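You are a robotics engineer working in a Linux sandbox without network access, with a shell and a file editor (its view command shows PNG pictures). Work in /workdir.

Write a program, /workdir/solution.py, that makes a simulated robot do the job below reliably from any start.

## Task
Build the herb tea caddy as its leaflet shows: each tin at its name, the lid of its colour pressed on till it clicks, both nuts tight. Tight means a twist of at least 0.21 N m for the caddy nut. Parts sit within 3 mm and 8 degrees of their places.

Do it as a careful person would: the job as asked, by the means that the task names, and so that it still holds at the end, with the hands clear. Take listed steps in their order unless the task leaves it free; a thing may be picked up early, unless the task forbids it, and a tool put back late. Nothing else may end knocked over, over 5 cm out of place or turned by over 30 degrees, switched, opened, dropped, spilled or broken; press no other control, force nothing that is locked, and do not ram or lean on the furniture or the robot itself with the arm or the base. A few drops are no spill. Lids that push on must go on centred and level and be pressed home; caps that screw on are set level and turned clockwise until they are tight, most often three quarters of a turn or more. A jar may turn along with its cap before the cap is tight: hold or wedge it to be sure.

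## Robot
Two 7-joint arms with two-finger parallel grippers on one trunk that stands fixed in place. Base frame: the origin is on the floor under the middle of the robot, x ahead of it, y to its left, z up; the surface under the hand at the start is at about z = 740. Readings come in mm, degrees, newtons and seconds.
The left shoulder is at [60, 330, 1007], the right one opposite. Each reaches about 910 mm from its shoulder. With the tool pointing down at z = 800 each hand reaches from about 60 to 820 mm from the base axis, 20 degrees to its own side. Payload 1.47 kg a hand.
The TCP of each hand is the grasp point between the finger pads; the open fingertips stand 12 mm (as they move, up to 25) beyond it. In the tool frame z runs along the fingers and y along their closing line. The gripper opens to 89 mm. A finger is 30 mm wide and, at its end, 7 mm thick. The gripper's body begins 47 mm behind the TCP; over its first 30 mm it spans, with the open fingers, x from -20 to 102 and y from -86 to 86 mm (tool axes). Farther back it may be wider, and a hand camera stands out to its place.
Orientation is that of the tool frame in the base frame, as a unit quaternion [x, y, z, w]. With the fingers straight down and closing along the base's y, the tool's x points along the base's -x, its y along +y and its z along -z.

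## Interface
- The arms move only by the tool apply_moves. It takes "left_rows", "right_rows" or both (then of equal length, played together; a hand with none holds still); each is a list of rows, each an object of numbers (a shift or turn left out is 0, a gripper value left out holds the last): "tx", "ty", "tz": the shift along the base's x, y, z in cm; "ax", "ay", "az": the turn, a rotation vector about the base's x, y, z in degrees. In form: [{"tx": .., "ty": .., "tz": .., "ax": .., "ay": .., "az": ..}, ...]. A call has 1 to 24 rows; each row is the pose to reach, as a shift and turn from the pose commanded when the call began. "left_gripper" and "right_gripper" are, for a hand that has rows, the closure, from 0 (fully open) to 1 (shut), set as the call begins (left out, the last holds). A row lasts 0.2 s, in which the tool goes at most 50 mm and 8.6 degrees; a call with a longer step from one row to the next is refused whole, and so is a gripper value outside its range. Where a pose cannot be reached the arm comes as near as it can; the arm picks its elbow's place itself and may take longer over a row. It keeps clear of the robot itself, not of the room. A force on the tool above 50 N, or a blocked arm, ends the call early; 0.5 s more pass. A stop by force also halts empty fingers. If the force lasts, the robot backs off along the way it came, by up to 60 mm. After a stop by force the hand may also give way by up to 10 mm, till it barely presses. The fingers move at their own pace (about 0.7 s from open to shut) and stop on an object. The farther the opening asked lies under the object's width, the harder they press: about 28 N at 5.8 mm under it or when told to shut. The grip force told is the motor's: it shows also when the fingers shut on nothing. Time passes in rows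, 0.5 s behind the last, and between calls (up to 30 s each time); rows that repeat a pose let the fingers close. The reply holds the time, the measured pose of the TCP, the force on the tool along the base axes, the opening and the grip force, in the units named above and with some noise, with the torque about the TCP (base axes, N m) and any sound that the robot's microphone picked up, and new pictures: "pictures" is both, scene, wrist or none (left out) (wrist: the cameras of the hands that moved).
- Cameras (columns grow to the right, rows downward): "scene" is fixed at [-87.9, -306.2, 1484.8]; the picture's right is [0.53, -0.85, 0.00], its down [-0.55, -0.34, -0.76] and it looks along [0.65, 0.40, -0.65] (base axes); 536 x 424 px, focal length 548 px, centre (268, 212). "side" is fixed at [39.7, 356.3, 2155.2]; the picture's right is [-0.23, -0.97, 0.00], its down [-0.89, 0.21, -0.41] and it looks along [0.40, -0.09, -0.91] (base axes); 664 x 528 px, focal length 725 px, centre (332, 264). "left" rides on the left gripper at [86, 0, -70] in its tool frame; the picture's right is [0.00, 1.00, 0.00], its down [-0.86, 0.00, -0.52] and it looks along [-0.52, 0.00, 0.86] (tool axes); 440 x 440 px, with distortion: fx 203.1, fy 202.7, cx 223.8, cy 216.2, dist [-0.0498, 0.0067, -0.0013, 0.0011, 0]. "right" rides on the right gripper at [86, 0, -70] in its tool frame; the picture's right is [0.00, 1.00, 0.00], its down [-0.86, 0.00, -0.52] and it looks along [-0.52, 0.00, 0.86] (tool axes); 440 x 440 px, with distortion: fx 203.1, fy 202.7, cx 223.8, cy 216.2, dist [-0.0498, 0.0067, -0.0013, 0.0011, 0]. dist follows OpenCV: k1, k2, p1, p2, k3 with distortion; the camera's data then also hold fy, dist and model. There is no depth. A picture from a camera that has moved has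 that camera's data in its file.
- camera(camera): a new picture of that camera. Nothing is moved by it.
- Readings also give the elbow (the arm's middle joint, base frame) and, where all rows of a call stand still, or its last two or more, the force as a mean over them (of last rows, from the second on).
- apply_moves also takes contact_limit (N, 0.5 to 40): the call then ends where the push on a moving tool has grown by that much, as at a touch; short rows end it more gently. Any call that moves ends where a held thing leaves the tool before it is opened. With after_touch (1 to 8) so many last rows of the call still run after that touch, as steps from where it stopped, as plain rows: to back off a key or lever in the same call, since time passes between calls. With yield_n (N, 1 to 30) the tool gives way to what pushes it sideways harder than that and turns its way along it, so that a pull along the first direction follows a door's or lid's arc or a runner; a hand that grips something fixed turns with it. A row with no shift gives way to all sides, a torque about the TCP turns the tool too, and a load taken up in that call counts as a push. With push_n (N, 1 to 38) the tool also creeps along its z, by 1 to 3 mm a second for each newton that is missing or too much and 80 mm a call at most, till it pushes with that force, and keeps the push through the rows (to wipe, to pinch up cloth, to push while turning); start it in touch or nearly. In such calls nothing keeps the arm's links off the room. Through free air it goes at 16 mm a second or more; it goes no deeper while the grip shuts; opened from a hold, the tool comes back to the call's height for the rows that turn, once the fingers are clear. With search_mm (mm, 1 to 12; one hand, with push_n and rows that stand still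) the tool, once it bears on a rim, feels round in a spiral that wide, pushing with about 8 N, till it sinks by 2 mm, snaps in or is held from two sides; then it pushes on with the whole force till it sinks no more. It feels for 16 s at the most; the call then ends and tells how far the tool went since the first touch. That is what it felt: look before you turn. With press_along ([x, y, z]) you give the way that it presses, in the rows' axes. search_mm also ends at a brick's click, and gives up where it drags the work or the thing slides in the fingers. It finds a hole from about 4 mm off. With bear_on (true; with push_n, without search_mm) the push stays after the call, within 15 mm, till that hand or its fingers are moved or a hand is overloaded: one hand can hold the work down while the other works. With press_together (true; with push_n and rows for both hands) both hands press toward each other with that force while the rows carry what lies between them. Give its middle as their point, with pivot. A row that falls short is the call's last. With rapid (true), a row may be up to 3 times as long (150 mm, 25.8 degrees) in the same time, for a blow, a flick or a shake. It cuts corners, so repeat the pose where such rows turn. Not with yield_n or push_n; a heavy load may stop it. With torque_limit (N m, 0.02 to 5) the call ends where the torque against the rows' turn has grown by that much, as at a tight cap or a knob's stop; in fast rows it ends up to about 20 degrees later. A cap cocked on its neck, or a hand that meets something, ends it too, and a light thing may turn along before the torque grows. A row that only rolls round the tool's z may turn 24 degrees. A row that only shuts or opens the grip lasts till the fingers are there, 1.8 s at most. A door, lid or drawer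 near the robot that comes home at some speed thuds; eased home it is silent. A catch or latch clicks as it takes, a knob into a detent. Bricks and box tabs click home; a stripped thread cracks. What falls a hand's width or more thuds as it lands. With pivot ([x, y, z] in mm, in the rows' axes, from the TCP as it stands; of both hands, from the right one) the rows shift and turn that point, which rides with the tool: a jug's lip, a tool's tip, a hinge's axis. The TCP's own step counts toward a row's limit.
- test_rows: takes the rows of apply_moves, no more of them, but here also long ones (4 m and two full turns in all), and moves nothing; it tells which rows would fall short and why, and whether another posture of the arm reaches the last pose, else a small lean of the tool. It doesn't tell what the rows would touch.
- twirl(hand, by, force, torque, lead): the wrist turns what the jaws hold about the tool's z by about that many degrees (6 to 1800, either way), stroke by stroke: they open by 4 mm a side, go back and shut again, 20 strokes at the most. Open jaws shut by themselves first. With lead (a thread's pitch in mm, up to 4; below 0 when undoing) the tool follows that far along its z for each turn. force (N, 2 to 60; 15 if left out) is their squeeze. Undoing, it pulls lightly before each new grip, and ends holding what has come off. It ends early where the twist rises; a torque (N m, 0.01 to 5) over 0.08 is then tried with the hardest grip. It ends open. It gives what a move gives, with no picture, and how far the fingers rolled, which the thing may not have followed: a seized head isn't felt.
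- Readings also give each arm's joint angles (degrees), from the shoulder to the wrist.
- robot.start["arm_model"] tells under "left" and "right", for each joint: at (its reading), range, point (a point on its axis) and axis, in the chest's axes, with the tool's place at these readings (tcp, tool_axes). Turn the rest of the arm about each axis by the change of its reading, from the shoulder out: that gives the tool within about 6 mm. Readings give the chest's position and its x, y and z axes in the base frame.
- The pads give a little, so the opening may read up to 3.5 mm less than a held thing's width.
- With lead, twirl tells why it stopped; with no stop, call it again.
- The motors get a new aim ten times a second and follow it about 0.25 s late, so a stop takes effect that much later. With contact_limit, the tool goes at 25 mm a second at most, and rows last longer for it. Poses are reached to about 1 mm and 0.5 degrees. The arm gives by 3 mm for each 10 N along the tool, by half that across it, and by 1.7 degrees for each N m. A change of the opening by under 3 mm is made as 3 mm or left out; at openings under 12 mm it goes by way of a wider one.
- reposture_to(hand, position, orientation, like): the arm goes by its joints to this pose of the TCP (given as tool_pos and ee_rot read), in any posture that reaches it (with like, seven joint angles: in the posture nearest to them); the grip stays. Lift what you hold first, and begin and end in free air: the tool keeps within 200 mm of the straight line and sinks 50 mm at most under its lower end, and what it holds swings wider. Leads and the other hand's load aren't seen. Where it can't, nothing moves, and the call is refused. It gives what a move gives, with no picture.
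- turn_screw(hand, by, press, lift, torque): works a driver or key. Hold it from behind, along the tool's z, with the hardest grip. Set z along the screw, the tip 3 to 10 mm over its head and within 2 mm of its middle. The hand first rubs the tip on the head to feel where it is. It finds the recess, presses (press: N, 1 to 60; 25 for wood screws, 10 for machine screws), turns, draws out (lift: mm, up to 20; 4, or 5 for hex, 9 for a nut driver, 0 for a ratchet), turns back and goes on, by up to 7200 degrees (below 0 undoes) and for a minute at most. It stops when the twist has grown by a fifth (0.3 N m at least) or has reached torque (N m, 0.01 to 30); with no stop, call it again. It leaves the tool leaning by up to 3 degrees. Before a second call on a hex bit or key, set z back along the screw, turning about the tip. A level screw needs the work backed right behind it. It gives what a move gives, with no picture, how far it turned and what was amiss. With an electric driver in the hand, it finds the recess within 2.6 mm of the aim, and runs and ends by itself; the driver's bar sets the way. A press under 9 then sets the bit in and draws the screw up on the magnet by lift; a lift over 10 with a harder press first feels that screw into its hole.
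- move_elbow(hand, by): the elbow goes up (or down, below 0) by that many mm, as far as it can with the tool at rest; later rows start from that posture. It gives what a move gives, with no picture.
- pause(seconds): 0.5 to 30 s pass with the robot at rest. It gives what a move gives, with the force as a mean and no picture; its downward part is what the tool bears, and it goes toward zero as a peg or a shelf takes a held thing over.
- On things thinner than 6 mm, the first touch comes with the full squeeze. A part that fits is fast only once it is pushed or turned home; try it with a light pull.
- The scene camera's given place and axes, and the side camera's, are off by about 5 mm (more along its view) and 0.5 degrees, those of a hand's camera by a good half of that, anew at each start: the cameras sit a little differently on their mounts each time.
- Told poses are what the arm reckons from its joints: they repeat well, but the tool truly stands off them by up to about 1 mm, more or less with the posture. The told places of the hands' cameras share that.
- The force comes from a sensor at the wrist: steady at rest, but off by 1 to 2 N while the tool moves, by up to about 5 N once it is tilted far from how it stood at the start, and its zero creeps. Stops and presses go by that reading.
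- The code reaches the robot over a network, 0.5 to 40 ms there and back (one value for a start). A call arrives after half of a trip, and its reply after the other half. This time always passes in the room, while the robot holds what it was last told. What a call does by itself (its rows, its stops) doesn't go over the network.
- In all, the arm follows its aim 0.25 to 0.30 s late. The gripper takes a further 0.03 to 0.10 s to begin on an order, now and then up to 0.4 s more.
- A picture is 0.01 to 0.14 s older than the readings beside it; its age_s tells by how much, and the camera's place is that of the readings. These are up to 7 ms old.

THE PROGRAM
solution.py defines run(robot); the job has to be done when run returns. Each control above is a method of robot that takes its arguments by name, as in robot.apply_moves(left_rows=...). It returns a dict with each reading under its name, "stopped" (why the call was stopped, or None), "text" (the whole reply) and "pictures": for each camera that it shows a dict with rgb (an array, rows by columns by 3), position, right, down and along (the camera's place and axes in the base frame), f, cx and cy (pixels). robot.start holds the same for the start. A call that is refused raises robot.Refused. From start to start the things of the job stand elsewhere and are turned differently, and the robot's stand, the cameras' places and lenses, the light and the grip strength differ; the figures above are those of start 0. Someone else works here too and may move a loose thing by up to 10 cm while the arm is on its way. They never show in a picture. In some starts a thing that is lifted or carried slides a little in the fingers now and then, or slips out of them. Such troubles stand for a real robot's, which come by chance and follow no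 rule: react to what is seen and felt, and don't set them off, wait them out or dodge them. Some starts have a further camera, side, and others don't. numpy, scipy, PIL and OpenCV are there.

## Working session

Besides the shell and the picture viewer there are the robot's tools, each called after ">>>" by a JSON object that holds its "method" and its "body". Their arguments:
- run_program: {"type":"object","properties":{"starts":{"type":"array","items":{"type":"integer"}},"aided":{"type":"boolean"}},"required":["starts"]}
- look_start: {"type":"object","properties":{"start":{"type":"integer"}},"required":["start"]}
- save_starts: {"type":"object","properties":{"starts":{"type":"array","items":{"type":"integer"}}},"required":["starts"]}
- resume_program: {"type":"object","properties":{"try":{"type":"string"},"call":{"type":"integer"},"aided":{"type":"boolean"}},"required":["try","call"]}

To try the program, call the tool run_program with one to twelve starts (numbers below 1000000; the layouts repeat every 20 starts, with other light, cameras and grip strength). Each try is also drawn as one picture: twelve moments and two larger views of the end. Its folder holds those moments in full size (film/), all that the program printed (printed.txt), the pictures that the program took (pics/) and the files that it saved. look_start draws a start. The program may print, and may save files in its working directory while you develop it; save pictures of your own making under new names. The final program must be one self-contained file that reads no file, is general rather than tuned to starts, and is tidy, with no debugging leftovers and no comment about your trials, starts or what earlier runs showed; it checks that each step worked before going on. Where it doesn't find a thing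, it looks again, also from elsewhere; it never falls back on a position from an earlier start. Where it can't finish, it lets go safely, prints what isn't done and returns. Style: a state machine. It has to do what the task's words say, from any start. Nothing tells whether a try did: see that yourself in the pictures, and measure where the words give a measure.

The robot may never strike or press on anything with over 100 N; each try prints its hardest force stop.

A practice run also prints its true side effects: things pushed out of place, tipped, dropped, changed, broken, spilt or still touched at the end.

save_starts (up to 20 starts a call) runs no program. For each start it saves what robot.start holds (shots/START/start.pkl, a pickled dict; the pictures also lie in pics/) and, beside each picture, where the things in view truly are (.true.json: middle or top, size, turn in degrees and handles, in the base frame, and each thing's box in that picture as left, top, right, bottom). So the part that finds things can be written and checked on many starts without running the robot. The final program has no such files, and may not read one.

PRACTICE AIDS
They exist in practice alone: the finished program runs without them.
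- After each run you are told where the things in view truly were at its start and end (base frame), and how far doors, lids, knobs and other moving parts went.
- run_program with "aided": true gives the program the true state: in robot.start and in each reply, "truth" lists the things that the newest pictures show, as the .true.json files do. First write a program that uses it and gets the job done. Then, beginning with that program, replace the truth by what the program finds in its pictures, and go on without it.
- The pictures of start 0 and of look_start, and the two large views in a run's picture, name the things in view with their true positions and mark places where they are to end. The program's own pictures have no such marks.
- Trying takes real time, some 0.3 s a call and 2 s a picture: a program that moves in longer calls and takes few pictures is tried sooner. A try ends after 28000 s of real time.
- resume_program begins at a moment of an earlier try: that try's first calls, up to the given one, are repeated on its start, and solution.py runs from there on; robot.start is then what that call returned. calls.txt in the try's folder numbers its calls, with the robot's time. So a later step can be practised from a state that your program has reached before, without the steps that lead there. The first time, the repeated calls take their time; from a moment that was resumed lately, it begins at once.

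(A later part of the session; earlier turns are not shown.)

>>> {"method": "run_program", "body": {"starts": [69,40,45], "aided": true}}

```text
start 69: the program ran to its end; ended at 2946 s after 1476 calls; force stops 0; side effects: none; picture: runs/032_start69/film.png
truly, at the start (base frame, mm): herb caddy box middle [624.0, 82.0, 774.0], turned -23.0 degrees; long divider middle [590.0, 410.0, 767.0], turned -90.0 degrees; cross divider middle [670.0, 482.0, 767.0], turned -90.0 degrees; cross divider middle [670.0, 338.0, 767.0], turned -90.0 degrees; chamomile tin middle [758.0, -288.0, 779.0], turned -88.0 degrees; mint tin middle [785.0, -213.0, 779.0], turned -2.0 degrees; horchata tin middle [752.0, -124.0, 779.0], turned -88.0 degrees; aniseed tin middle [676.0, -291.0, 779.0], turned -88.0 degrees; guayusa tin middle [673.0, -209.0, 779.0], turned -88.0 degrees; verbena tin middle [669.0, -100.0, 779.0], turned -116.0 degrees; caddy handle middle [768.0, 356.0, 786.0], turned -97.0 degrees; yellow tin lid middle [542.0, -277.0, 756.0], turned 3.0 degrees; green tin lid middle [515.0, -215.0, 756.0], turned -88.0 degrees; pink tin lid middle [512.0, -133.0, 756.0], turned -88.0 degrees; blue tin lid middle [645.0, -394.0, 747.0], turned -70.0 degrees; purple tin lid middle [593.0, -212.0, 756.0], turned -88.0 degrees
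truly, at the end (base frame, mm): herb caddy box middle [587.0, 98.0, 774.0], turned -23.0 degrees; long divider middle [587.0, 98.0, 770.0], turned -23.0 degrees; cross divider middle [560.0, 110.0, 770.0], turned 67.0 degrees; cross divider middle [614.0, 86.0, 770.0], turned -113.0 degrees; chamomile tin middle [545.0, 148.0, 782.0], turned -57.0 degrees; mint tin middle [600.0, 125.0, 782.0], turned 128.0 degrees; horchata tin middle [668.0, -146.0, 772.0], turned -72.0 degrees; aniseed tin middle [522.0, 91.0, 782.0], turned 5.0 degrees; guayusa tin middle [575.0, 70.0, 782.0], turned -178.0 degrees; verbena tin middle [629.0, 48.0, 782.0], turned -82.0 degrees; caddy handle middle [845.0, 359.0, 753.0], turned -95.0 degrees; yellow tin lid middle [545.0, 148.0, 811.0], turned -161.0 degrees; green tin lid middle [600.0, 125.0, 811.0], turned 13.0 degrees; pink tin lid middle [512.0, -132.0, 756.0], turned -88.0 degrees; blue tin lid middle [522.0, 91.0, 811.0], turned 175.0 degrees; purple tin lid middle [559.0, -92.0, 756.0], turned 122.0 degrees
                                                                                                                                                            
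J [175.6 100.6 151.2 161.6 175.1 122.2 175.6] rss 686 MB
SUMMARY calls 1476 pics 376 clock 2946 cpu 403 searches 31; skipped ['pink tin', 'purple lid', 'handle', 'second nut']; miss None; not done []; troubles ['DROP', 'long divider/carry: dropped', 'DROP', 'first cross divider/carry: dropped', 'DROP', 'second cross divider/carry: dropped', 'second cross divider/pick: the fingers met something on the way down', 'DROP', 'pink tin/carry: dropped', 'pink tin/locate: there is no way to take it', 'pink tin/locate: there is no way to take it', 'pink tin/locate: there is no way to take it', 'pink tin/locate: there is no way to take it', 'pink tin/pick: the fingers met something on the way down', 'DROP', 'green tin/carry: dropped', 'DROP', 'yellow tin/carry: dropped', 'DROP', 'orange tin/carry: dropped', 'DROP', 'purple tin/carry: dropped', 'DROP', 'blue tin/carry: dropped', 'DROP', 'green lid/carry: dropped', 'green lid/verify: it sits off its place', 'DROP', 'yellow lid/carry: dropped', 'yellow lid/insert: it does not go in', 'DROP', 'orange lid/carry: dropped', 'orange lid/press: it does not click', 'orange lid/verify: it sits off its place', 'orange lid/verify: it sits off its place', 'orange lid/verify: it sits off its place', 'DROP', 'purple lid/carry: dropped', 'purple lid/locate: it does not show clearly', 'purple lid/locate: it does not show clearly', 'purple lid/locate: it does not show clearly', 'purple lid/locate: it does not show clearly', 'purple lid/locate: it does not show clearly', 'DROP', 'blue lid/carry: dropped', 'blue lid/insert: it does not go in', 'blue lid/insert: it does not go in', 'blue lid/insert: it does not go in', 'DROP', 'handle/carry: dropped', 'handle/locate: there is no way to take it', 'handle/locate: there is no way to take it', 'handle/locate: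 it does not show clearly', 'handle/locate: it does not show clearly', 'handle/locate: it does not show clearly', 'DROP', 'first nut/carry: dropped', 'first nut/aim: the left arm fell short', 'first nut/aim: reposture_to was refused: it found no way there; nothing moved', 'DROP', 'second nut/carry: dropped', 'second nut/tighten: it is not on its stud', 'second nut/pick: the fingers shut to 17 mm', 'second nut/locate: there is no way to take it', 'second nut/tighten: it is not on its stud', 'second nut/pick: the fingers shut to 5 mm']

start 40: the program ran to its end; ended at 2561 s after 1411 calls; force stops 0; side effects: caddy lid1 on the floor; caddy lid3 on the floor; picture: runs/032_start40/film.png
truly, at the start (base frame, mm): herb caddy box middle [554.0, 237.0, 774.0], turned 18.0 degrees; long divider middle [547.0, 523.0, 767.0], turned -89.0 degrees; cross divider middle [626.0, 596.0, 767.0], turned -89.0 degrees; cross divider middle [628.0, 452.0, 767.0], turned -89.0 degrees; chamomile tin middle [705.0, -182.0, 779.0], turned -90.0 degrees; mint tin middle [769.0, -91.0, 774.0], turned 3.0 degrees; horchata tin middle [695.0, -31.0, 779.0], turned 87.0 degrees; aniseed tin middle [620.0, -254.0, 770.0], turned -97.0 degrees; guayusa tin middle [623.0, -100.0, 779.0], turned -90.0 degrees; verbena tin middle [608.0, 13.0, 779.0], turned 14.0 degrees; caddy handle middle [751.0, 571.0, 786.0], turned -114.0 degrees; yellow tin lid middle [471.0, -243.0, 753.0], turned -107.0 degrees; green tin lid middle [465.0, -100.0, 756.0], turned -90.0 degrees; pink tin lid middle [465.0, -18.0, 756.0], turned -90.0 degrees; blue tin lid middle [543.0, -182.0, 756.0], turned -90.0 degrees; purple tin lid middle [543.0, -100.0, 756.0], turned -90.0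 degrees
truly, at the end (base frame, mm): herb caddy box middle [554.0, 238.0, 774.0], turned 19.0 degrees; long divider middle [555.0, 238.0, 770.0], turned 19.0 degrees; cross divider middle [526.0, 229.0, 770.0], turned 109.0 degrees; cross divider middle [583.0, 248.0, 770.0], turned -71.0 degrees; chamomile tin middle [487.0, 244.0, 782.0], turned -72.0 degrees; mint tin middle [546.0, 267.0, 782.0], turned 83.0 degrees; horchata tin middle [603.0, 286.0, 782.0], turned 106.0 degrees; aniseed tin middle [508.0, 190.0, 782.0], turned -177.0 degrees; guayusa tin middle [566.0, 210.0, 782.0], turned -115.0 degrees; verbena tin middle [623.0, 227.0, 782.0], turned -43.0 degrees; caddy handle middle [553.0, 238.0, 831.0], turned -161.0 degrees; yellow tin lid middle [489.0, 239.0, 819.0], turned 71.0 degrees; green tin lid middle [186.0, -243.0, 7.0], turned 79.0 degrees; pink tin lid middle [603.0, 286.0, 811.0], turned -47.0 degrees; blue tin lid middle [292.0, 136.0, 7.0], turned -155.0 degrees; purple tin lid middle [566.0, 210.0, 811.0], turned 89.0 degrees
                                                                                                                                                                                                                                                                                                
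J [175.6 115.5 158.3 160.9 175.6 144.3 175.6] rss 565 MB
SUMMARY calls 1411 pics 387 clock 2560 cpu 239 searches 31; skipped ['green lid', 'yellow lid', 'blue lid', 'second nut']; miss None; not done []; troubles ['DROP', 'long divider/carry: dropped', 'long divider/pick: the fingers met something on the way down', 'long divider/pick: the fingers met something on the way down', 'long divider/pick: the fingers met something on the way down', 'DROP', 'first cross divider/carry: dropped', 'first cross divider/hold_out: the left arm fell short', 'first cross divider/aim: the right arm fell short', 'DROP', 'second cross divider/carry: dropped', 'DROP', 'pink tin/carry: dropped', 'DROP', 'green tin/carry: dropped', 'DROP', 'yellow tin/carry: dropped', 'DROP', 'orange tin/carry: dropped', 'DROP', 'purple tin/carry: dropped', 'DROP', 'blue tin/carry: dropped', 'DROP', 'pink lid/carry: dropped', 'DROP', 'green lid/carry: dropped', 'green lid/search: it is not to be seen', 'green lid/search: it is not to be seen', 'green lid/search: it is not to be seen', 'green lid/search: it is not to be seen', 'green lid/search: it is not to be seen', 'DROP', 'yellow lid/carry: dropped', 'yellow lid/insert: it does not go in', 'yellow lid/insert: it does not go in', 'yellow lid/insert: it does not go in', 'yellow lid/press: it does not lie level on its tin', 'yellow lid/verify: it sits off its place', 'DROP', 'orange lid/carry: dropped', 'purple lid/locate: the left arm fell short', 'DROP', 'purple lid/carry: dropped', 'purple lid/locate: it does not show clearly', 'purple lid/locate: there is no way to take it', 'blue lid/locate: the left arm fell short', 'DROP', 'blue lid/carry: dropped', 'blue lid/search: it is not to be seen', 'blue lid/search: it is not to be seen', 'blue lid/search: it is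 not to be seen', 'blue lid/search: it is not to be seen', 'DROP', 'handle/carry: dropped', 'DROP', 'first nut/carry: dropped', 'DROP', 'second nut/carry: dropped', 'second nut/locate: there is no way to take it', 'second nut/locate: there is no way to take it', 'second nut/locate: there is no way to take it', 'second nut/locate: there is no way to take it', 'second nut/locate: there is no way to take it']

start 45: the program ran to its end; ended at 2528 s after 1282 calls; force stops 0; side effects: caddy tin0 on the floor; picture: runs/032_start45/film.png
truly, at the start (base frame, mm): herb caddy box middle [575.0, 186.0, 774.0], turned 153.0 degrees; long divider middle [533.0, 510.0, 767.0], turned -90.0 degrees; cross divider middle [613.0, 581.0, 767.0], turned -90.0 degrees; cross divider middle [612.0, 437.0, 767.0], turned -90.0 degrees; chamomile tin middle [786.0, -178.0, 763.0], turned -84.0 degrees; mint tin middle [737.0, -103.0, 779.0], turned -134.0 degrees; horchata tin middle [705.0, -18.0, 779.0], turned -90.0 degrees; aniseed tin middle [623.0, -213.0, 779.0], turned -91.0 degrees; guayusa tin middle [623.0, -100.0, 779.0], turned -90.0 degrees; verbena tin middle [638.0, -5.0, 779.0], turned -60.0 degrees; caddy handle middle [698.0, 509.0, 790.0], turned -90.0 degrees; yellow tin lid middle [425.0, -243.0, 752.0], turned -64.0 degrees; green tin lid middle [465.0, -100.0, 756.0], turned -90.0 degrees; pink tin lid middle [465.0, -18.0, 756.0], turned -90.0 degrees; blue tin lid middle [553.0, -218.0, 756.0], turned -104.0 degrees; purple tin lid middle [543.0, -100.0, 756.0], turned -90.0 degrees
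truly, at the end (base frame, mm): 
                                                                                                      
J [175.5 103.9 151.5 160.8 152.5 148.6 175.9] rss 709 MB
SUMMARY calls 1282 pics 340 clock 2528 cpu 353 searches 31; skipped ['second cross divider', 'yellow tin', 'green lid', 'handle', 'second nut']; miss None; not done []; troubles ['DROP', 'long divider/carry: dropped', 'DROP', 'first cross divider/carry: dropped', 'first cross divider/pick: the fingers met something on the way down', 'first cross divider/pick: the fingers met something on the way down', 'first cross divider/pick: the fingers met something on the way down', 'DROP', 'second cross divider/carry: dropped', 'second cross divider/insert: it does not go in', 'second cross divider/insert: it does not go in', 'second cross divider/insert: it does not go in', 'second cross divider/insert: it does not go in', 'second cross divider/insert: it does not go in', 'DROP', 'pink tin/carry: dropped', 'DROP', 'green tin/carry: dropped', 'DROP', 'yellow tin/carry: dropped', 'yellow tin/locate: there is no way to take it', 'yellow tin/locate: there is no way to take it', 'yellow tin/locate: there is no way to take it', 'yellow tin/locate: there is no way to take it', 'yellow tin/locate: there is no way to take it', 'DROP', 'orange tin/carry: dropped', 'DROP', 'purple tin/carry: dropped', 'DROP', 'blue tin/carry: dropped', 'DROP', 'pink lid/carry: dropped', 'DROP', 'green lid/carry: dropped', 'green lid/locate: there is no way to take it', 'green lid/locate: there is no way to take it', 'green lid/locate: there is no way to take it', 'green lid/insert: it does not go in', 'green lid/insert: it does not go in', 'DROP', 'orange lid/carry: dropped', 'purple lid/locate: it is not where it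 was', 'DROP', 'purple lid/carry: dropped', 'DROP', 'blue lid/carry: dropped', 'blue lid/locate: there is no way to take it', 'DROP', 'handle/carry: dropped', 'handle/locate: it does not show clearly', 'handle/locate: there is no way to take it', 'handle/locate: it does not show clearly', 'handle/locate: there is no way to take it', 'handle/locate: there is no way to take it', 'DROP', 'first nut/carry: dropped', 'DROP', 'second nut/carry: dropped', 'second nut/locate: it does not show clearly', 'second nut/pick: the fingers met something on the way down', 'second nut/pick: the fingers met something on the way down', 'second nut/pick: the fingers met something on the way down', 'second nut/pick: it is not between the fingers']
```

```bash
cd /workdir; wc -l src/*.py dev/shim.py; ls runs | tail -20; cat src/p1_base.py src/p2_shapes.py
```

```text
   121 src/p1_base.py
   294 src/p2_shapes.py
   380 src/p3_vision.py
   191 src/p4_motion.py
   435 src/p5_plan.py
   596 src/p6_job.py
   167 dev/shim.py
  2184 total
022_start51
022_start53
022_start54
022_start57
023_start54
024_start54
025_start54
026_start60
026_start74
027_start74
028_start74
029_start60
029_start62
029_start69
029_start74
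030_start60
031_start60
032_start40
032_start45
032_start69
import collections
import functools
import itertools
import math
import operator
from dataclasses import dataclass

import cv2
import numpy as np
from scipy.spatial.transform import Rotation

UP = np.array([0.0, 0.0, 1.0])
LEVEL = np.array([1.0, 1.0, 0.0])
FULL_GAP = 88.8
TABLE = 740.0
first_item = operator.itemgetter(0)


def unit(v):
    v = np.asarray(v, float)
    return v / np.maximum(np.linalg.norm(v, axis=-1, keepdims=True), 1e-9)


def norm(v):
    return float(np.linalg.norm(v))


def rot(vector):
    """Rotation matrix of a rotation vector in degrees."""
    return cv2.Rodrigues(np.radians(np.asarray(vector, float)))[0]


def rotvec(matrix):
    return Rotation.from_matrix(matrix).as_rotvec(degrees=True)


def spin(degrees):
    return rot(UP * degrees)


def angle(a, b):
    return math.degrees(math.atan2(norm(cross(a, b)), np.dot(a, b)))


def wrap(degrees, period=360.0):
    return (degrees + period / 2) % period - period / 2


def heading(v):
    return math.degrees(math.atan2(v[1], v[0]))


def cross(a, b):
    return np.array([a[1] * b[2] - a[2] * b[1], a[2] * b[0] - a[0] * b[2], a[0] * b[1] - a[1] * b[0]])


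def swing(a, b):
    """The shortest rotation that takes direction a to direction b."""
    axis = cross(a, b)
    if norm(axis) < 1e-7:
        axis = cross(a, [1.0, 0.3, 0.1])
    return rot(axis / norm(axis) * angle(a, b))


class Pose:
    """A rigid frame: place p and axes R (as columns)."""

    def __init__(self, p=(0, 0, 0), R=None):
        self.p = np.array(p, float)
        self.R = np.eye(3) if R is None else np.array(R, float)

    def __matmul__(self, other):
        return Pose(self.p + self.R @ other.p, self.R @ other.R)

    def inverse(self):
        return Pose(-self.p @ self.R, self.R.T)

    def out(self, points):
        return np.asarray(points, float) @ self.R.T + self.p

    def into(self, points):
        return (np.asarray(points, float) - self.p) @ self.R

    def shifted(self, shift):
        return Pose(self.p + shift, self.R)

    def at_height(self, z):
        return Pose(self.p * LEVEL + UP * z, self.R)

    def turned(self, matrix, about=None):
        about = self.p if about is None else about
        return Pose(about + matrix @ (self.p - about), matrix @ self.R)

    def toward(self, other, share):
        return self.turned(rot(rotvec(other.R @ self.R.T) * share)).shifted((other.p - self.p) * share)

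    def apart(self, other):
        """The distance to the other pose, with each degree of turn counted as a millimetre."""
        return norm(self.p - other.p) + norm(rotvec(self.R @ other.R.T))

    @property
    def x(self):
        return self.R[:, 0]

    @property
    def y(self):
        return self.R[:, 1]

    @property
    def z(self):
        return self.R[:, 2]


def downward(yaw):
    """Tool axes with the fingers down and the camera looking toward the heading yaw."""
    return spin(yaw) @ np.diag([-1.0, 1.0, -1.0])


def tip_length(gap):
    """How far the fingertips stand beyond the TCP at this opening."""
    return math.sqrt(55.0 ** 2 - (35.5 - (FULL_GAP - gap) / 2) ** 2) - 30.0


# ---------------------------------------------------------------- shapes

class Solid:
    """A block given by its half sizes or, with round=True, a drum about its z."""

    def __init__(self, centre, half, round=False, turn=(0, 0, 0)):
        self.pose = Pose(centre, rot(turn))
        self.half = np.array(half, float)
        self.round = round

    def distance(self, points):
        q = np.abs(self.pose.into(points))
        if self.round:
            q = np.stack([np.hypot(q[..., 0], q[..., 1]), q[..., 2]], -1) - self.half[1:]
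        else:
            q = q - self.half
        return np.linalg.norm(np.maximum(q, 0), axis=-1) + np.minimum(q.max(-1), 0)

    def hides(self, eye, points, margin):
        """Whether the solid, grown by margin, lies between the eye and each point."""
        start = self.pose.into(eye)
        ray = self.pose.into(points) - start + 1e-9
        half = np.maximum(self.half + margin, 0.01)
        one, two = (-half - start) / ray, (half - start) / ray
        enter, leave = np.minimum(one, two).max(-1), np.maximum(one, two).min(-1)
        if self.round:
            a, b = (ray[:, :2] ** 2).sum(-1), ray[:, :2] @ start[:2]
            root = np.sqrt(np.maximum(b * b - a * (start[:2] @ start[:2] - half[0] ** 2), 0))
            enter, leave = np.maximum(enter, (-b - root) / a), np.minimum(leave, (-b + root) / a)
        return (enter < leave) & (enter < 1) & (leave > 0)

    def skin(self, spacing):
        """Points spread over the surface."""
        steps = [np.linspace(-h, h, max(2, math.ceil(2 * h / spacing) + 1)) for h in self.half]
        grid = np.stack(np.meshgrid(*steps), -1).reshape(-1, 3)
        grid = grid[(np.abs(grid) > self.half - 1e-6).any(1)]
        if self.round:
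            grid[:, :2] = unit(grid[:, :2]) * np.abs(grid[:, :2]).max(1, keepdims=True)
        return self.pose.out(grid)


def block(x, y, z):
    """A block from its three spans; a single number stands for a span about zero."""
    spans = np.array([(-s, s) if np.isscalar(s) else s for s in (x, y, z)], float)
    return Solid(spans.mean(1), np.abs(spans[:, 1] - spans[:, 0]) / 2)


def drum(radius, low, high, x=0.0):
    return Solid((x, 0, (low + high) / 2), (radius, radius, (high - low) / 2), round=True)


def line(a, b, spacing=5.0):
    """Edge marks along a line: rows of point, direction and whether it is a bright streak."""
    a, b = np.array(a, float), np.array(b, float)
    count = max(2, round(norm(b - a) / spacing))
    shares = (np.arange(count)[:, None] + 1) / (count + 1)
    return np.hstack([a + (b - a) * shares, np.tile(unit(b - a), (count, 1)), 0 * shares])


def ring(radius, z, count=32, x=0.0, streak=False):
    a = np.arange(count) * 2 * math.pi / count
    cos, sin = np.cos(a), np.sin(a)
    return np.stack([x + radius * cos, radius * sin, z + 0 * a, -sin, cos, 0 * a, streak + 0 * a], 1)


def rectangle(x, y, z, spacing=5.0):
    corners = [(x[0], y[0], z), (x[1], y[0], z), (x[1], y[1], z), (x[0], y[1], z)]
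    return np.vstack([line(corners[i - 1], corners[i], spacing) for i in range(4)])


SIGNS = (-1, 1)
UPRIGHT, ON_END, ON_SIDE = (0, 0, 0), (0, 90, 0), (90, 0, 0)


class Shape:
    """A kind of thing, with its origin in the middle of its top and its z up.

    solids give its bulk, marks its visible edges and paint its colours. rests lists the ways it
    may lie, each as a turn, the period of its looks about the vertical and how far it may lean.
    A part has a width between the fingers.
    """

    def __init__(self, solids, marks=(), paint=(), rests=(), width=None):
        self.solids, self.paint, self.rests, self.width = solids, paint, rests, width
        self.marks = np.vstack([np.zeros((0, 7)), *marks])
        corners = np.vstack([s.skin(1000) for s in solids])
        self.radius = float(np.linalg.norm(corners, axis=1).max())
        self.skin = np.vstack([s.skin(max(6, self.radius / 12)) for s in solids])
        self.height = -float(corners[:, 2].min())
        self.round = solids[0].round
        self.spots = [(colour, s.skin(max(5, s.half.max() / 5))) for colour, s in paint]

    def edges(self, eye):
        """The marks, and the outlines that its drums show to this eye."""
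        found = [self.marks]
        for s in self.solids if self.round else ():
            radius, far = s.half[0], max(norm(eye[:2]), s.half[0] + 0.1)
            for sign in SIGNS:
                way = spin(heading(eye) + sign * math.degrees(math.acos(radius / far)))[:, 0]
                foot = s.pose.p + way * radius
                found.append(line(foot - UP * s.half[2], foot + UP * s.half[2], 4.0))
        return np.vstack(found)


CELLS = {"pink": (60, 30), "green": (0, 30), "yellow": (-60, 30),
         "orange": (60, -30), "purple": (0, -30), "blue": (-60, -30)}
BOX_DEPTH = 37.0
STUD_X, STUD_TOP = 122.3, 20.0
FOOT_TOP = 7.0


def box_shape():
    solids = [block(102, 74, (-49, -BOX_DEPTH))]
    marks, paint = [], [("wood", block(102, 74, (-20, 0)))]
    for s in SIGNS:
        lug = block((s * 102, s * 136), 17.5, (-16, 0))
        solids += [block(102, (s * 56, s * 74), (-49, 0)), block((s * 86, s * 102), 74, (-49, 0)),
                   lug, drum(3, 0, STUD_TOP, s * STUD_X)]
        paint.append(("wood", lug))
        marks += [line((-102, s * 74, 0), (102, s * 74, 0), 7),
                  line((s * 136, -17.5, 0), (s * 136, 17.5, 0))]
        for t in SIGNS:
            marks += [line((s * 102, t * 20, 0), (s * 102, t * 74, 0)),
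                      line((s * 86, t * 5, 0), (s * 86, t * 56, 0)),
                      line((s * 103, t * 17.5, 0), (s * 136, t * 17.5, 0))]
    for colour, (x, y) in CELLS.items():
        near, far = math.copysign(61, y), math.copysign(73, y)
        paint.append((colour, block((x - 24, x + 24), (near + y / 20, far - y / 20), (0, 1.2))))
        marks.append(line((x - 26, math.copysign(56, y), 0), (x + 26, math.copysign(56, y), 0)))
        if colour != "orange":
            marks.append(line((x - 26, near, 1.2), (x + 26, near, 1.2), 7))
            marks += [line((x + s * 26, near, 1.2), (x + s * 26, far, 1.2), 4) for s in SIGNS]
    return Shape(solids, marks, paint, [(UPRIGHT, 360, 0)])


def divider_shape(half, top_slots):
    body = block(half, 4, (-36.5, 0))
    cuts = [-half] + [x + s * 4.3 for x in top_slots for s in SIGNS] + [half]
    marks = [rectangle(span, (-4, 4), 0, 4) for span in zip(cuts[::2], cuts[1::2])]
    for s in SIGNS:
        marks.append(line((-half, s * 4, -36.5), (half, s * 4, -36.5), 8))
        marks += [line((t * half, s * 4, -36.5), (t * half, s * 4, 0)) for t in SIGNS]
        marks += [line((x, s * 4, -18), (x, s * 4, 0)) for x in cuts[1:-1]]
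        if not top_slots:
            marks += [line((t * 4.3, s * 4, -36.5), (t * 4.3, s * 4, -18)) for t in SIGNS]
    paint = [("pale", block(half, 4, (-2, 0))), ("pale", body)]
    return Shape([body], marks, paint, [(UPRIGHT, 180, 0), (ON_SIDE, 360, 25)], 8.0)


def tin_shape(colour):
    body, neck = drum(23, -60, -8), drum(21.4, -8, 0)
    marks = [ring(20.5, -0.3, 40, streak=True), ring(23, -60), ring(23, -8.5, 24)]
    paint = [(colour, body), ("tinted", drum(18, -1, 0))]
    shape = Shape([body, neck], marks, paint, [(UPRIGHT, 0, 15), (ON_END, 360, 0)], 45.8)
    lower = drum(23, -60, -36).skin(6)
    shape.spots = [(colour, lower[lower[:, 2] < -37]), shape.spots[1], ("plain", ring(21.5, -4)[:, :3])]
    return shape


def lid_shape(colour):
    body = drum(24.4, -14, 0)
    marks = [ring(24.0, -0.3, 48), ring(24.4, -14)]
    return Shape([body], marks, [(colour, body)], [(UPRIGHT, 0, 15)], 49.0)


def nut_shape():
    body = drum(13.8, -8.9, 0)
    marks = [ring(13.9, 0, 40), ring(13.8, -8.9), ring(3.3, 0, 12)]
    return Shape([body, drum(8, -14, -8.9)], marks, [("brass", body)], [(UPRIGHT, 0, 0), (ON_END, 180, 0)], 27.3)


def handle_shape():
    grip, foot = block(66, 9, (-14, 0)), -76.0
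    solids, marks = [grip], []
    for s in SIGNS:
        solids += [block((s * 100, s * 136), 16, (-82, foot)),
                   Solid((s * 85, 0, -39), (2, 8.6, 40), turn=(0, -s * 21.3, 0))]
        marks += [rectangle((s * 100, s * 136), (-16, 16), foot, 4),
                  ring(3.3, foot, 10, s * STUD_X),
                  line((s * 72, -8.6, -2), (s * 72, 8.6, -2), 4)]
        marks += [line((-64, s * 9, z), (64, s * 9, z), 7) for z in (-1.5, -12.5)]
        marks += [line((s * 101, t * 8.6, foot), (s * 72.5, t * 8.6, -3), 7) for t in SIGNS]
    return Shape(solids, marks, [("wood", grip)], [(UPRIGHT, 180, 0), ((95, 0, 0), 360, 8)], 18.0)


def leaflet_shape():
    """A card that leans back, toward its x. Its origin is the middle of its lower edge."""
    card = Pose(R=rot((0, 30, 0)))

    def patch(y, z, half):
        return Solid(card.out((0, y, z)), half, turn=(0, 30, 0))

    corners = card.out([(0, -212, 0), (0, 212, 0), (0, 212, 302), (0, -212, 302)])
    pictures = [(152, 35, 28), (25, 40, 38), (-127, 40, 44)]
    pictures += [(y, 118, 32) for y in (152, 51, -51, -152)]
    solids = [Solid(card.out((2, 0, 151)), (2, 212, 151), turn=(0, 30, 0)),
              block((20, 150), 208, (-5, 20))]
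    marks = [line(corners[i - 1], corners[i], 10) for i in range(4)]
    paint = [("tinted", patch(y, z, (6, half, 12))) for y, z, half in pictures]
    return Shape(solids, marks, paint, [((0, 0, -40), 80, 0)])


def mat_shape(x, y):
    body = block(x, y, (-9, 0))
    return Shape([body], [rectangle((-x, x), (-y, y), 0, 8)], [("mat", body)], [(UPRIGHT, 180, 0)])


def stands_shape(half):
    """The small blocks between which a divider stands at first."""
    solids = [block((x - 8, x + 8), 13, (-36.5, -23)) for x in (-0.64 * half, 0.64 * half)]
    return Shape(solids)


def gripper_solids(gap):
    """The hand in the tool's frame, from the fingertips to the wrist."""
    tip, side = tip_length(gap), gap / 2
    solids = []
    for s in SIGNS:
        solids += [block(15, (s * side, s * (side + 7)), (tip - 18, tip)),
                   block(15, (s * side, s * (side + 11)), (tip - 43, tip - 18)),
                   block(17, (s * side, s * (side + 24)), (tip - 62, tip - 43)),
                   block(20, (s * 10, s * (side + 42)), (-85, min(-40, tip - 62)))]
    return solids + [block((-30, 22), 54, (-170, -47)), drum(52, -300, -170), block((22, 102), 22, (-112, -57))]


@functools.cache
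def hand_shape(gap):
    return Shape(gripper_solids(gap))


def hand(tool, gap):
    return Thing("hand", hand_shape(round(gap)), tool)


class Thing:
    """A shape at a pose, with the views that have shown it there."""

    def __init__(self, name, shape, pose=None):
        self.name, self.shape, self.pose = name, shape, pose
        self.views = []
        self.skinned = (None, None, None)

    def at(self, pose):
        return Thing(self.name, self.shape, pose)

    def distance(self, points):
        local = self.pose.into(points)
        return np.min([s.distance(local) for s in self.shape.solids], axis=0)

    def hides(self, eye, points, margin):
        hidden = np.zeros(len(points), bool)
        rays, toward = unit(points - eye), self.pose.p - eye
        near = toward @ toward - (rays @ toward) ** 2 < (self.shape.radius + 5) ** 2
        if near.any():
            eye, local = self.pose.into(eye), self.pose.into(points[near])
            hidden[near] = np.any([s.hides(eye, local, margin) for s in self.shape.solids], axis=0)
        return hidden

    def surface(self):
        """Points on its surface, and the lowest and highest corner of the box round them."""
        if self.skinned[0] is not self.pose:
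            skin = self.pose.out(self.shape.skin)
            self.skinned = (self.pose, skin, np.array([skin.min(0), skin.max(0)]))
        return self.skinned[1:]

    def clearance(self, other, most):
        """The room between the two things, counted up to most."""
        for a, b in ((self, other), (other, self)):
            (skin, bounds), (low, high) = a.surface(), b.surface()[1]
            if (bounds[0] > high + most).any() or (bounds[1] < low - most).any():
                break
            near = skin[((skin > low - max(most, 0)) & (skin < high + max(most, 0))).all(1)]
            if len(near):
                most = min(most, b.distance(near).min())
        return most

    @property
    def bottom(self):
        return self.surface()[1][0, 2]

    @property
    def middle(self):
        return self.pose.p - self.pose.z * self.shape.height / 2

    @property
    def flipped(self):
        """Its pose with top and bottom exchanged."""
        return self.pose.turned(rot(self.pose.x * 180), self.middle)

    @property
    def tilt(self):
        return angle(self.pose.z, UP)
```

```bash
cd /workdir; cat src/p3_vision.py
```

```text
# ---------------------------------------------------------------- pictures

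# Middle hue, half range of hues, least and greatest saturation.
COLOURS = {"pink": (340, 24, 0.13, 0.85), "green": (110, 38, 0.25, 1.1),
           "yellow": (50, 14, 0.44, 1.1), "orange": (22, 14, 0.50, 1.1),
           "purple": (274, 26, 0.22, 1.1), "blue": (223, 19, 0.30, 1.1),
           "wood": (25, 14, 0.33, 1.1), "pale": (40, 12, 0.20, 0.80),
           "brass": (48, 16, 0.25, 1.1), "tinted": (0, 360, 0.27, 1.1),
           "mat": (160, 55, 0.07, 0.36), "plain": (0, 360, -1.0, 0.30),
           "ground": (0, 360, -1.0, 0.42)}


def ramp(value, width):
    return np.clip(0.5 + value / width, 0, 1)


def sample(image, pixels, method=cv2.INTER_LINEAR):
    grid = np.asarray(pixels, np.float32)
    return cv2.remap(image, grid if grid.ndim == 3 else grid[:, None], None, method)


class Camera:
    """A hand camera: its lens, its place on the tool and its colour balance."""

    def __init__(self, picture, tool):
        axes = Rotation.from_matrix(np.array([picture["right"], picture["down"], picture["along"]], float).T)
        self.mount = tool.inverse() @ Pose(picture["position"], axes.as_matrix())
        self.focal = np.array([picture["f"], picture.get("fy", picture["f"])])
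        self.centre = np.array([picture["cx"], picture["cy"]])
        self.dist = np.array(picture.get("dist", [0] * 5), float)
        self.rows, self.columns = picture["rgb"].shape[:2]
        grid = np.stack(np.meshgrid(np.arange(0, self.columns, 4), np.arange(0, self.rows, 4)), -1)
        flat = cv2.undistortPoints((grid.reshape(-1, 1, 2) + 1.5 - self.centre) / self.focal,
                                   np.eye(3), self.dist)[:, 0]
        self.rays = np.column_stack([flat, np.ones(len(flat))])
        self.balance = np.ones(3, np.float32)

    def take_balance(self, pictures):
        """Make the brighter of the greyish surfaces in these pictures neutral."""
        pixels = np.vstack([cv2.blur(p, (5, 5))[:self.rows * 3 // 4:3, ::3].reshape(-1, 3) for p in pictures])
        top, low = pixels.max(1).astype(float), pixels.min(1)
        grey = (top - low < 0.25 * top) & (top > 50) & (top < 240)
        if grey.sum() > 200:
            pixels = pixels[grey & (top >= np.median(top[grey]))].astype(np.float32)
            self.balance = 1 / np.median(pixels / pixels.mean(1, keepdims=True), axis=0)

    def project(self, local):
        depth = local[..., 2]
        x, y = (local[..., i] / np.maximum(depth, 1.0) for i in (0, 1))
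        k1, k2, p1, p2, k3 = self.dist
        r = np.minimum(x * x + y * y, 9.0)
        bent = np.stack([x * k + 2 * p1 * x * y + p2 * (r + 2 * x * x),
                         y * k + p1 * (r + 2 * y * y) + 2 * p2 * x * y], -1)
        return np.where(depth[..., None] > 15, np.clip(bent * self.focal + self.centre, -99, 999), -99)


class View:
    """A picture of a hand camera, with the tool's pose and the solids of its fingers."""

    def __init__(self, camera, rgb, tool, fingers):
        self.camera, self.rgb, self.tool, self.fingers = camera, rgb, tool, fingers
        self.image = cv2.GaussianBlur(self.rgb.astype(np.float32), (0, 0), 0.7)
        self.maps = {}

    @property
    def pose(self):
        return self.tool @ self.camera.mount

    def project(self, points):
        return self.camera.project(self.pose.into(points))

    def colour(self, name):
        """How much each pixel has this colour, from 0 to 1."""
        if "hsv" not in self.maps:
            smooth = cv2.GaussianBlur(self.image, (0, 0), 0.7) * self.camera.balance
            self.maps["hsv"] = cv2.split(cv2.cvtColor(smooth + 3, cv2.COLOR_RGB2HSV))
        if name not in self.maps:
            hue, saturation, value = self.maps["hsv"]
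            middle, half, least, most = COLOURS[name]
            self.maps[name] = (ramp(half - np.abs(wrap(hue - middle)), 8) * ramp(value - 24, 12)
                               * ramp(saturation - least, 0.08) * ramp(most - saturation, 0.08))
        return self.maps[name]

    def hidden(self, points, things, margin=2.0):
        eye = self.pose.p
        local, lens = self.tool.into(points), self.camera.mount.p
        return np.any([s.hides(lens, local, 0.8) for s in self.fingers]
                      + [t.hides(eye, points, margin) for t in things], axis=0)

    def shows(self, points, thing, others):
        """Which of these points of the thing can be seen."""
        u = self.project(points)
        seen = (u > 5).all(1) & (u < np.subtract(self.rgb.shape[1::-1], 6)).all(1)
        if seen.any():
            inside = points[seen]
            ahead = inside + unit(self.pose.p - inside) * 1.5
            hidden = self.hidden(ahead, others, 0.0) | self.hidden(ahead + (ahead - inside) * 5, others)
            seen[seen] = ~(hidden | thing.hides(self.pose.p, inside, -0.6))
        return seen

    def open_pixels(self, things):
        """1 where the picture shows neither the hand nor any of the things."""
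        camera, far = self.camera, self.pose.out(self.camera.rays * 2000)
        if "hand" not in self.maps:
            self.maps["hand"] = self.hidden(far, [])
        for thing in things:
            if thing.pose not in self.maps:
                self.maps[thing.pose] = thing.hides(self.pose.p, far, 1.0)
        clear = ~np.any([self.maps[key] for key in ["hand"] + [t.pose for t in things]], axis=0)
        clear = clear.reshape(-1, math.ceil(camera.columns / 4)).astype(np.float32)
        return cv2.resize(clear, (camera.columns, camera.rows))

    def edges(self, marks, reach):
        """Look across each mark for the edge, up to reach pixels off.

        Gives the pixels found, the directions across the marks and where an edge was there.
        """
        u = self.project(marks[:, :3])
        along = unit(self.project(marks[:, :3] + marks[:, 3:6] * 0.5) - u)
        across = along[:, ::-1] * [-1, 1]
        steps = np.arange(-reach - 2.5, reach + 2.51, 0.25)
        grid = u[:, None] + steps[:, None] * across[:, None]
        profile = sum(sample(self.image, grid + k * along[:, None], cv2.INTER_CUBIC)
                      for k in (-1.2, 0, 1.2)) / 3
        white = profile.min(2)
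        strength = np.where(marks[:, 6:] > 0, white[:, 8:-8] - (white[:, :-16] + white[:, 16:]) / 2,
                            np.linalg.norm(profile[:, 10:-6] - profile[:, 6:-10], axis=2))
        left, middle, right = strength[:, :-2], strength[:, 1:-1], strength[:, 2:]
        offsets = steps[9:-9]
        merit = np.where((middle >= left) & (middle > right), middle, 0)
        best = np.argmax(merit * np.exp(-0.8 * (offsets / reach) ** 2), axis=1)
        a, b, c = (v[np.arange(len(best)), best] for v in (left, middle, right))
        offset = offsets[best] + np.clip(0.125 * (a - c) / (a - 2 * b + c - 1e-6), -0.2, 0.2)
        return u + offset[:, None] * across, across, merit[np.arange(len(best)), best] > 6


# ---------------------------------------------------------------- fitting shapes to pictures

# How far a pose may be off: three shifts in mm, then three turns in degrees.
LOOSE = (20, 20, 10, 10, 10, 10)
STANDING = (20, 20, 5, 0.1, 0.1, 10)
RESTING = (20, 20, 3, 0.5, 0.5, 10)
SEATED = (10, 10, 0.3, 0.3, 0.3, 3)
SLIDING = (20, 20, 0.02, 0.01, 0.01, 10)
HELD_OUT = (3, 3, 3, 4, 4, 4)
HELD_ASKEW = (2, 1, 3, 12, 4, 2)
HELD_FAST = (0.5, 0.2, 0.5, 0.1, 0.3, 0.1)
HELD_LOOSELY = (0.7, 0.2, 4, 0.1, 2, 0.1)
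HELD_LEVEL = (0.05, 0.05, 4, 0.05, 0.05, 0.05)
COARSE, FINE = (6, 4, 3, 2, 1.5), (3, 2, 1.5, 1.5)
# The merits from which a thing counts as found, no other views are taken and no other pose is tried.
FOUND, LIKELY, SURE = 0.18, 0.3, 0.42


def visible_marks(thing, view, others):
    marks = thing.shape.edges(thing.pose.into(view.pose.p))
    marks = np.hstack([thing.pose.out(marks[:, :3]), marks[:, 3:6] @ thing.pose.R.T, marks[:, 6:]])
    return marks[view.shows(marks[:, :3], thing, others)]


def fit(things, views, others, slack, reaches=FINE, axes=np.eye(3), camera=None):
    """Move the things, within the slack along these axes, till their edges match the views.

    With camera, that camera's place on its tool is adjusted along with them.
    """
    count = 6 * len(things)
    spread = np.array(list(slack) * len(things) + ([3, 3, 3, 0.5, 0.5, 0.5] if camera else []), float)
    moved = np.zeros(len(spread))
    for reach in reaches:
        slopes, misses = [], []
        for k, thing in enumerate(things):
            rest = list(others) + things[:k] + things[k + 1:]
            for view in views:
                marks = visible_marks(thing, view, rest)
                if len(marks) < 4:
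                    continue
                found, across, good = view.edges(marks, reach)
                points, found, across = marks[good, :3], found[good], across[good]
                now = view.project(points)
                pull = np.stack([((view.project(points + d * 0.1) - now) * across).sum(1) * 10
                                 for d in np.eye(3)], 1)
                slope = np.zeros((len(points), len(spread)))
                turn = np.radians(np.cross(points - thing.pose.p, pull))
                slope[:, 6 * k:6 * k + 6] = np.hstack([pull @ axes, turn @ axes])
                if view.camera is camera:
                    eye = view.pose
                    turn = np.radians(np.cross(points - eye.p, pull))
                    slope[:, count:] = -np.hstack([pull @ eye.R, turn @ eye.R])
                slopes.append(slope)
                misses.append(((found - now) * across).sum(1))
        if not slopes:
            return
        slope, miss, step = np.vstack(slopes), np.concatenate(misses), 0 * moved
        for scale in (reach, reach / 2, reach / 4, reach / 4):
            weighted = slope.T / (1 + ((miss - slope @ step) / scale) ** 2) / max(1, reach / 2) ** 2
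            step = np.linalg.solve(weighted @ slope + np.diag(spread ** -2),
                                   weighted @ miss - moved / spread ** 2)
        moved += step
        for thing, part in zip(things, step.reshape(-1, 6)):
            turn = rot(axes @ part[3:])
            if thing.shape.round:
                turn = swing(thing.pose.z, turn @ thing.pose.z)
            thing.pose = thing.pose.turned(turn).shifted(axes @ part[:3])
        if camera:
            camera.mount = camera.mount @ Pose(step[-6:-3], rot(step[-3:]))


def evidence(thing, views, others):
    """The share of its edges and of its colours that show where the thing is thought to be.

    The edges along each of its axes are counted apart, so that the many long ones cannot make up for the ends.
    """
    hits, counts, spots = np.zeros(3), np.zeros(3), {}
    for view in views:
        marks = visible_marks(thing, view, others)
        if len(marks) < 4:
            continue
        found, _, good = view.edges(marks, 2.5)
        good &= np.linalg.norm(found - view.project(marks[:, :3]), axis=1) < 1.0
        ways = np.abs(marks[:, 3:6] @ thing.pose.R).argmax(1)
        hits += np.bincount(ways[good], minlength=3)
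        counts += np.bincount(ways, minlength=3)
        for colour, points in thing.shape.spots:
            points = thing.pose.out(points)
            points = points[view.shows(points, thing, others)]
            if len(points):
                spots.setdefault(colour, []).append(sample(view.colour(colour), view.project(points)))
    chief = thing.shape.spots[0][0]
    shares = [np.vstack(values).mean() if colour == chief else 0.3 + 0.7 * np.vstack(values).mean()
              for colour, values in spots.items()]
    if not shares:
        return 0.0, 0.0
    weights = np.sqrt(counts)
    edges = np.prod(((hits + 0.5) / (counts + 2)) ** (weights / weights.sum()))
    return edges, math.prod(shares) ** (1 / len(shares))


def merit(thing, views, others):
    edges, colours = evidence(thing, views, others)
    return edges * colours


def poses_near(thing, flips):
    """Other poses from which a fit may come out better."""
    pose, foot = thing.pose, thing.pose.out(-UP * thing.shape.height)
    ways = [spin(heading(pose.y) + a)[:, 0] for a in range(0, 360, 90)]
    poses = [pose.shifted(way * 7) for way in ways]
    if thing.shape.round and thing.tilt < 45:
        poses += [pose.turned(swing(pose.z, UP), about) for about in (foot, pose.p)]
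        poses += [pose.turned(rot(way * 10), foot) for way in ways]
    if not thing.shape.round and thing.tilt > 45:
        poses += [pose.turned(rot(pose.x * s * 10), about) for s in SIGNS for about in (foot, pose.p)]
    return poses + [thing.flipped] * flips


class Search:
    """Views laid over each other on level planes, to find a thing by its outline and colours.

    A thing that may have fallen can lean, and lie the other way up or at the table's very edge.
    """

    def __init__(self, thing, views, others, low, high, fallen):
        self.thing, self.shape, self.views, self.others = thing, thing.shape, views, others
        self.cell = max(3.0, self.shape.radius / 40)
        self.open = [view.open_pixels(others) for view in views]
        self.ground = np.stack(np.meshgrid(*(np.arange(a, b, self.cell) for a, b in zip(low, high))), -1)
        self.planes, self.fallen = {}, fallen
        self.table = self.table_top()

    def table_top(self):
        """1 within the outline of the largest stretches of bare table or mat."""
        bare = cv2.morphologyEx(np.uint8(self.plane("ground", TABLE) > 0.5), cv2.MORPH_OPEN, np.ones((5, 5)))
        outlines = cv2.findContours(bare, cv2.RETR_EXTERNAL, cv2.CHAIN_APPROX_SIMPLE)[0]
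        large = [line for line in outlines if cv2.contourArea(line) > 0.3 * max(map(cv2.contourArea, outlines))]
        top = np.zeros_like(bare)
        if large:
            cv2.fillConvexPoly(top, cv2.convexHull(np.vstack(large)), 1)
        return (cv2.dilate if self.fallen else cv2.erode)(top, np.ones([1 + 2 * round(18 / self.cell)] * 2))

    def plane(self, colour, z):
        """How much of the colour the views show at this height, as a mean over those that see it."""
        if (colour, z) not in self.planes:
            points = np.dstack([self.ground, np.full(self.ground.shape[:2], z)]).astype(np.float32)
            total = looks = 0
            for view, clear in zip(self.views, self.open):
                u = view.project(points)
                total = total + sample(view.colour(colour) * clear, u)
                looks = looks + sample(0.7 * clear + 0.3 * view.open_pixels([]), u)
            self.planes[colour, z] = total / (looks + 0.3)
        return self.planes[colour, z]

    def match(self, lie):
        """For each place on the ground, how well the shape fits there when it lies so."""
        cells = math.ceil((self.shape.radius + 12) / self.cell)
        steps = np.arange(-cells, cells + 1) * self.cell
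        patch = np.stack(np.meshgrid(steps, steps, [0.0]), -1)[:, :, 0]
        cues, scores = {}, []
        for colour, solid in self.shape.paint:
            cues.setdefault((colour, round(lie.out(solid.pose.p)[2])), []).append(solid)
        for (colour, z), solids in cues.items():
            gap = np.min([s.distance(lie.into(patch + UP * z)) for s in solids], axis=0)
            inside, halo = gap < 0.3, (gap > self.cell) & (gap < self.cell + 8)
            if inside.sum() > 20:
                side = np.round(np.arctan2(*np.gradient(gap)) * 2 / math.pi).astype(int) % 4
                halo = halo / (1 + np.bincount(side[halo], minlength=4)[side])
                kernel = (inside / inside.sum() - halo / halo.sum()).astype(np.float32)
                scores.append(cv2.filter2D(self.plane(colour, z), -1, kernel, borderType=cv2.BORDER_CONSTANT))
        return scores[0] * np.mean([0.3 + 0.7 * score.clip(0) for score in scores[1:]] or [1.0], axis=0)

    def guesses(self, rest, floor):
        """The likeliest poses of the shape in one of its ways to lie."""
        turn, period, _ = rest
        lift = floor - (self.shape.skin @ rot(turn).T)[:, 2].min()
        step = min(20.0, 200 * self.cell / self.shape.radius)
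        lie = Pose(UP * lift + rot(turn)[:, 2] * LEVEL * self.shape.height / 2, rot(turn))
        lies = [Pose(R=spin(yaw)) @ lie for yaw in np.linspace(0, period, max(1, round(period / step)), endpoint=False)]
        scores = np.array([self.match(lie) for lie in lies]) * self.table
        least = max(0.04, 0.45 * scores.max())
        for _ in range(3):
            k, row, column = np.unravel_index(np.argmax(scores), scores.shape)
            if scores[k, row, column] < least:
                return
            place = self.ground[row, column]
            yield lies[k].shifted([*place, 0])
            scores[:, np.linalg.norm(self.ground - place, axis=2) < 0.6 * self.shape.radius] = 0

    def possible(self, thing):
        """Whether it would lie on the table there, neither in the air nor within a part."""
        if not sample(self.table, [(thing.middle[:2] - self.ground[0, 0]) / self.cell], cv2.INTER_NEAREST):
            return False
        borne = thing.bottom < TABLE + 28 or any(thing.clearance(other, 9.0) < 8 for other in self.others)
        if self.shape.width and not (borne and thing.bottom > TABLE - 12):
            return False
        share, most = (0.5, 0.2) if self.shape.round else (0.75, 0.02)
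        core = thing.middle + share * (thing.surface()[0] - thing.middle)
        return all((other.distance(core) < 0).mean() < most for other in self.others if other.shape.width)

    def tried(self, starts, slack):
        """The merit and the pose of the best fit from these starts."""
        first = self.thing.at(starts[0])
        views = [view for view in self.views if len(visible_marks(first, view, self.others)) > 12]
        best = (0.0, None)
        for start in starts:
            trial = self.thing.at(start)
            fit([trial], views, self.others, slack, COARSE)
            score = merit(trial, views, self.others)
            if score > best[0] and self.possible(trial):
                best = (score, trial.pose)
        return best

    def best(self, floor):
        """The merit and the pose of the best fit on a floor of about that height."""
        best = (0.0, None)
        for rest in self.shape.rests:
            turn, _, lean = rest
            lean = max(lean, 15 * self.fallen)
            slack = LOOSE if lean else RESTING if self.shape.width else STANDING
            found = (0.0, None)
            for pose in self.guesses(rest, floor):
                middle, axes = self.thing.at(pose).middle, (pose.x, pose.y)[:1 + self.shape.round]
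                starts = [pose] + [pose.turned(rot(axis * s * lean)) for axis in axes for s in SIGNS if lean]
                if self.shape.width and not self.shape.round:
                    starts += [pose.shifted(pose.x * s * 9) for s in SIGNS]
                if turn == ON_END:
                    starts = [pose.turned(spin(a), middle) for a in range(0, 360, 45)]
                    starts += [start.shifted(start.z * self.shape.height / 4) for start in starts]
                elif turn != UPRIGHT and self.shape.width:
                    starts += [start.turned(spin(180), middle) for start in starts]
                found = max(found, self.tried(starts, slack), key=first_item)
            while found[1]:
                best = max(best, found, key=first_item)
                flips = bool(self.shape.width) and (turn != UPRIGHT or self.fallen and self.shape.round)
                again = self.tried(poses_near(self.thing.at(found[1]), flips), slack)
                found = again if again[0] > found[0] + 0.02 else (0.0, None)
            if best[0] > SURE and self.thing.at(best[1]).tilt < 30:
                break
        return best
```

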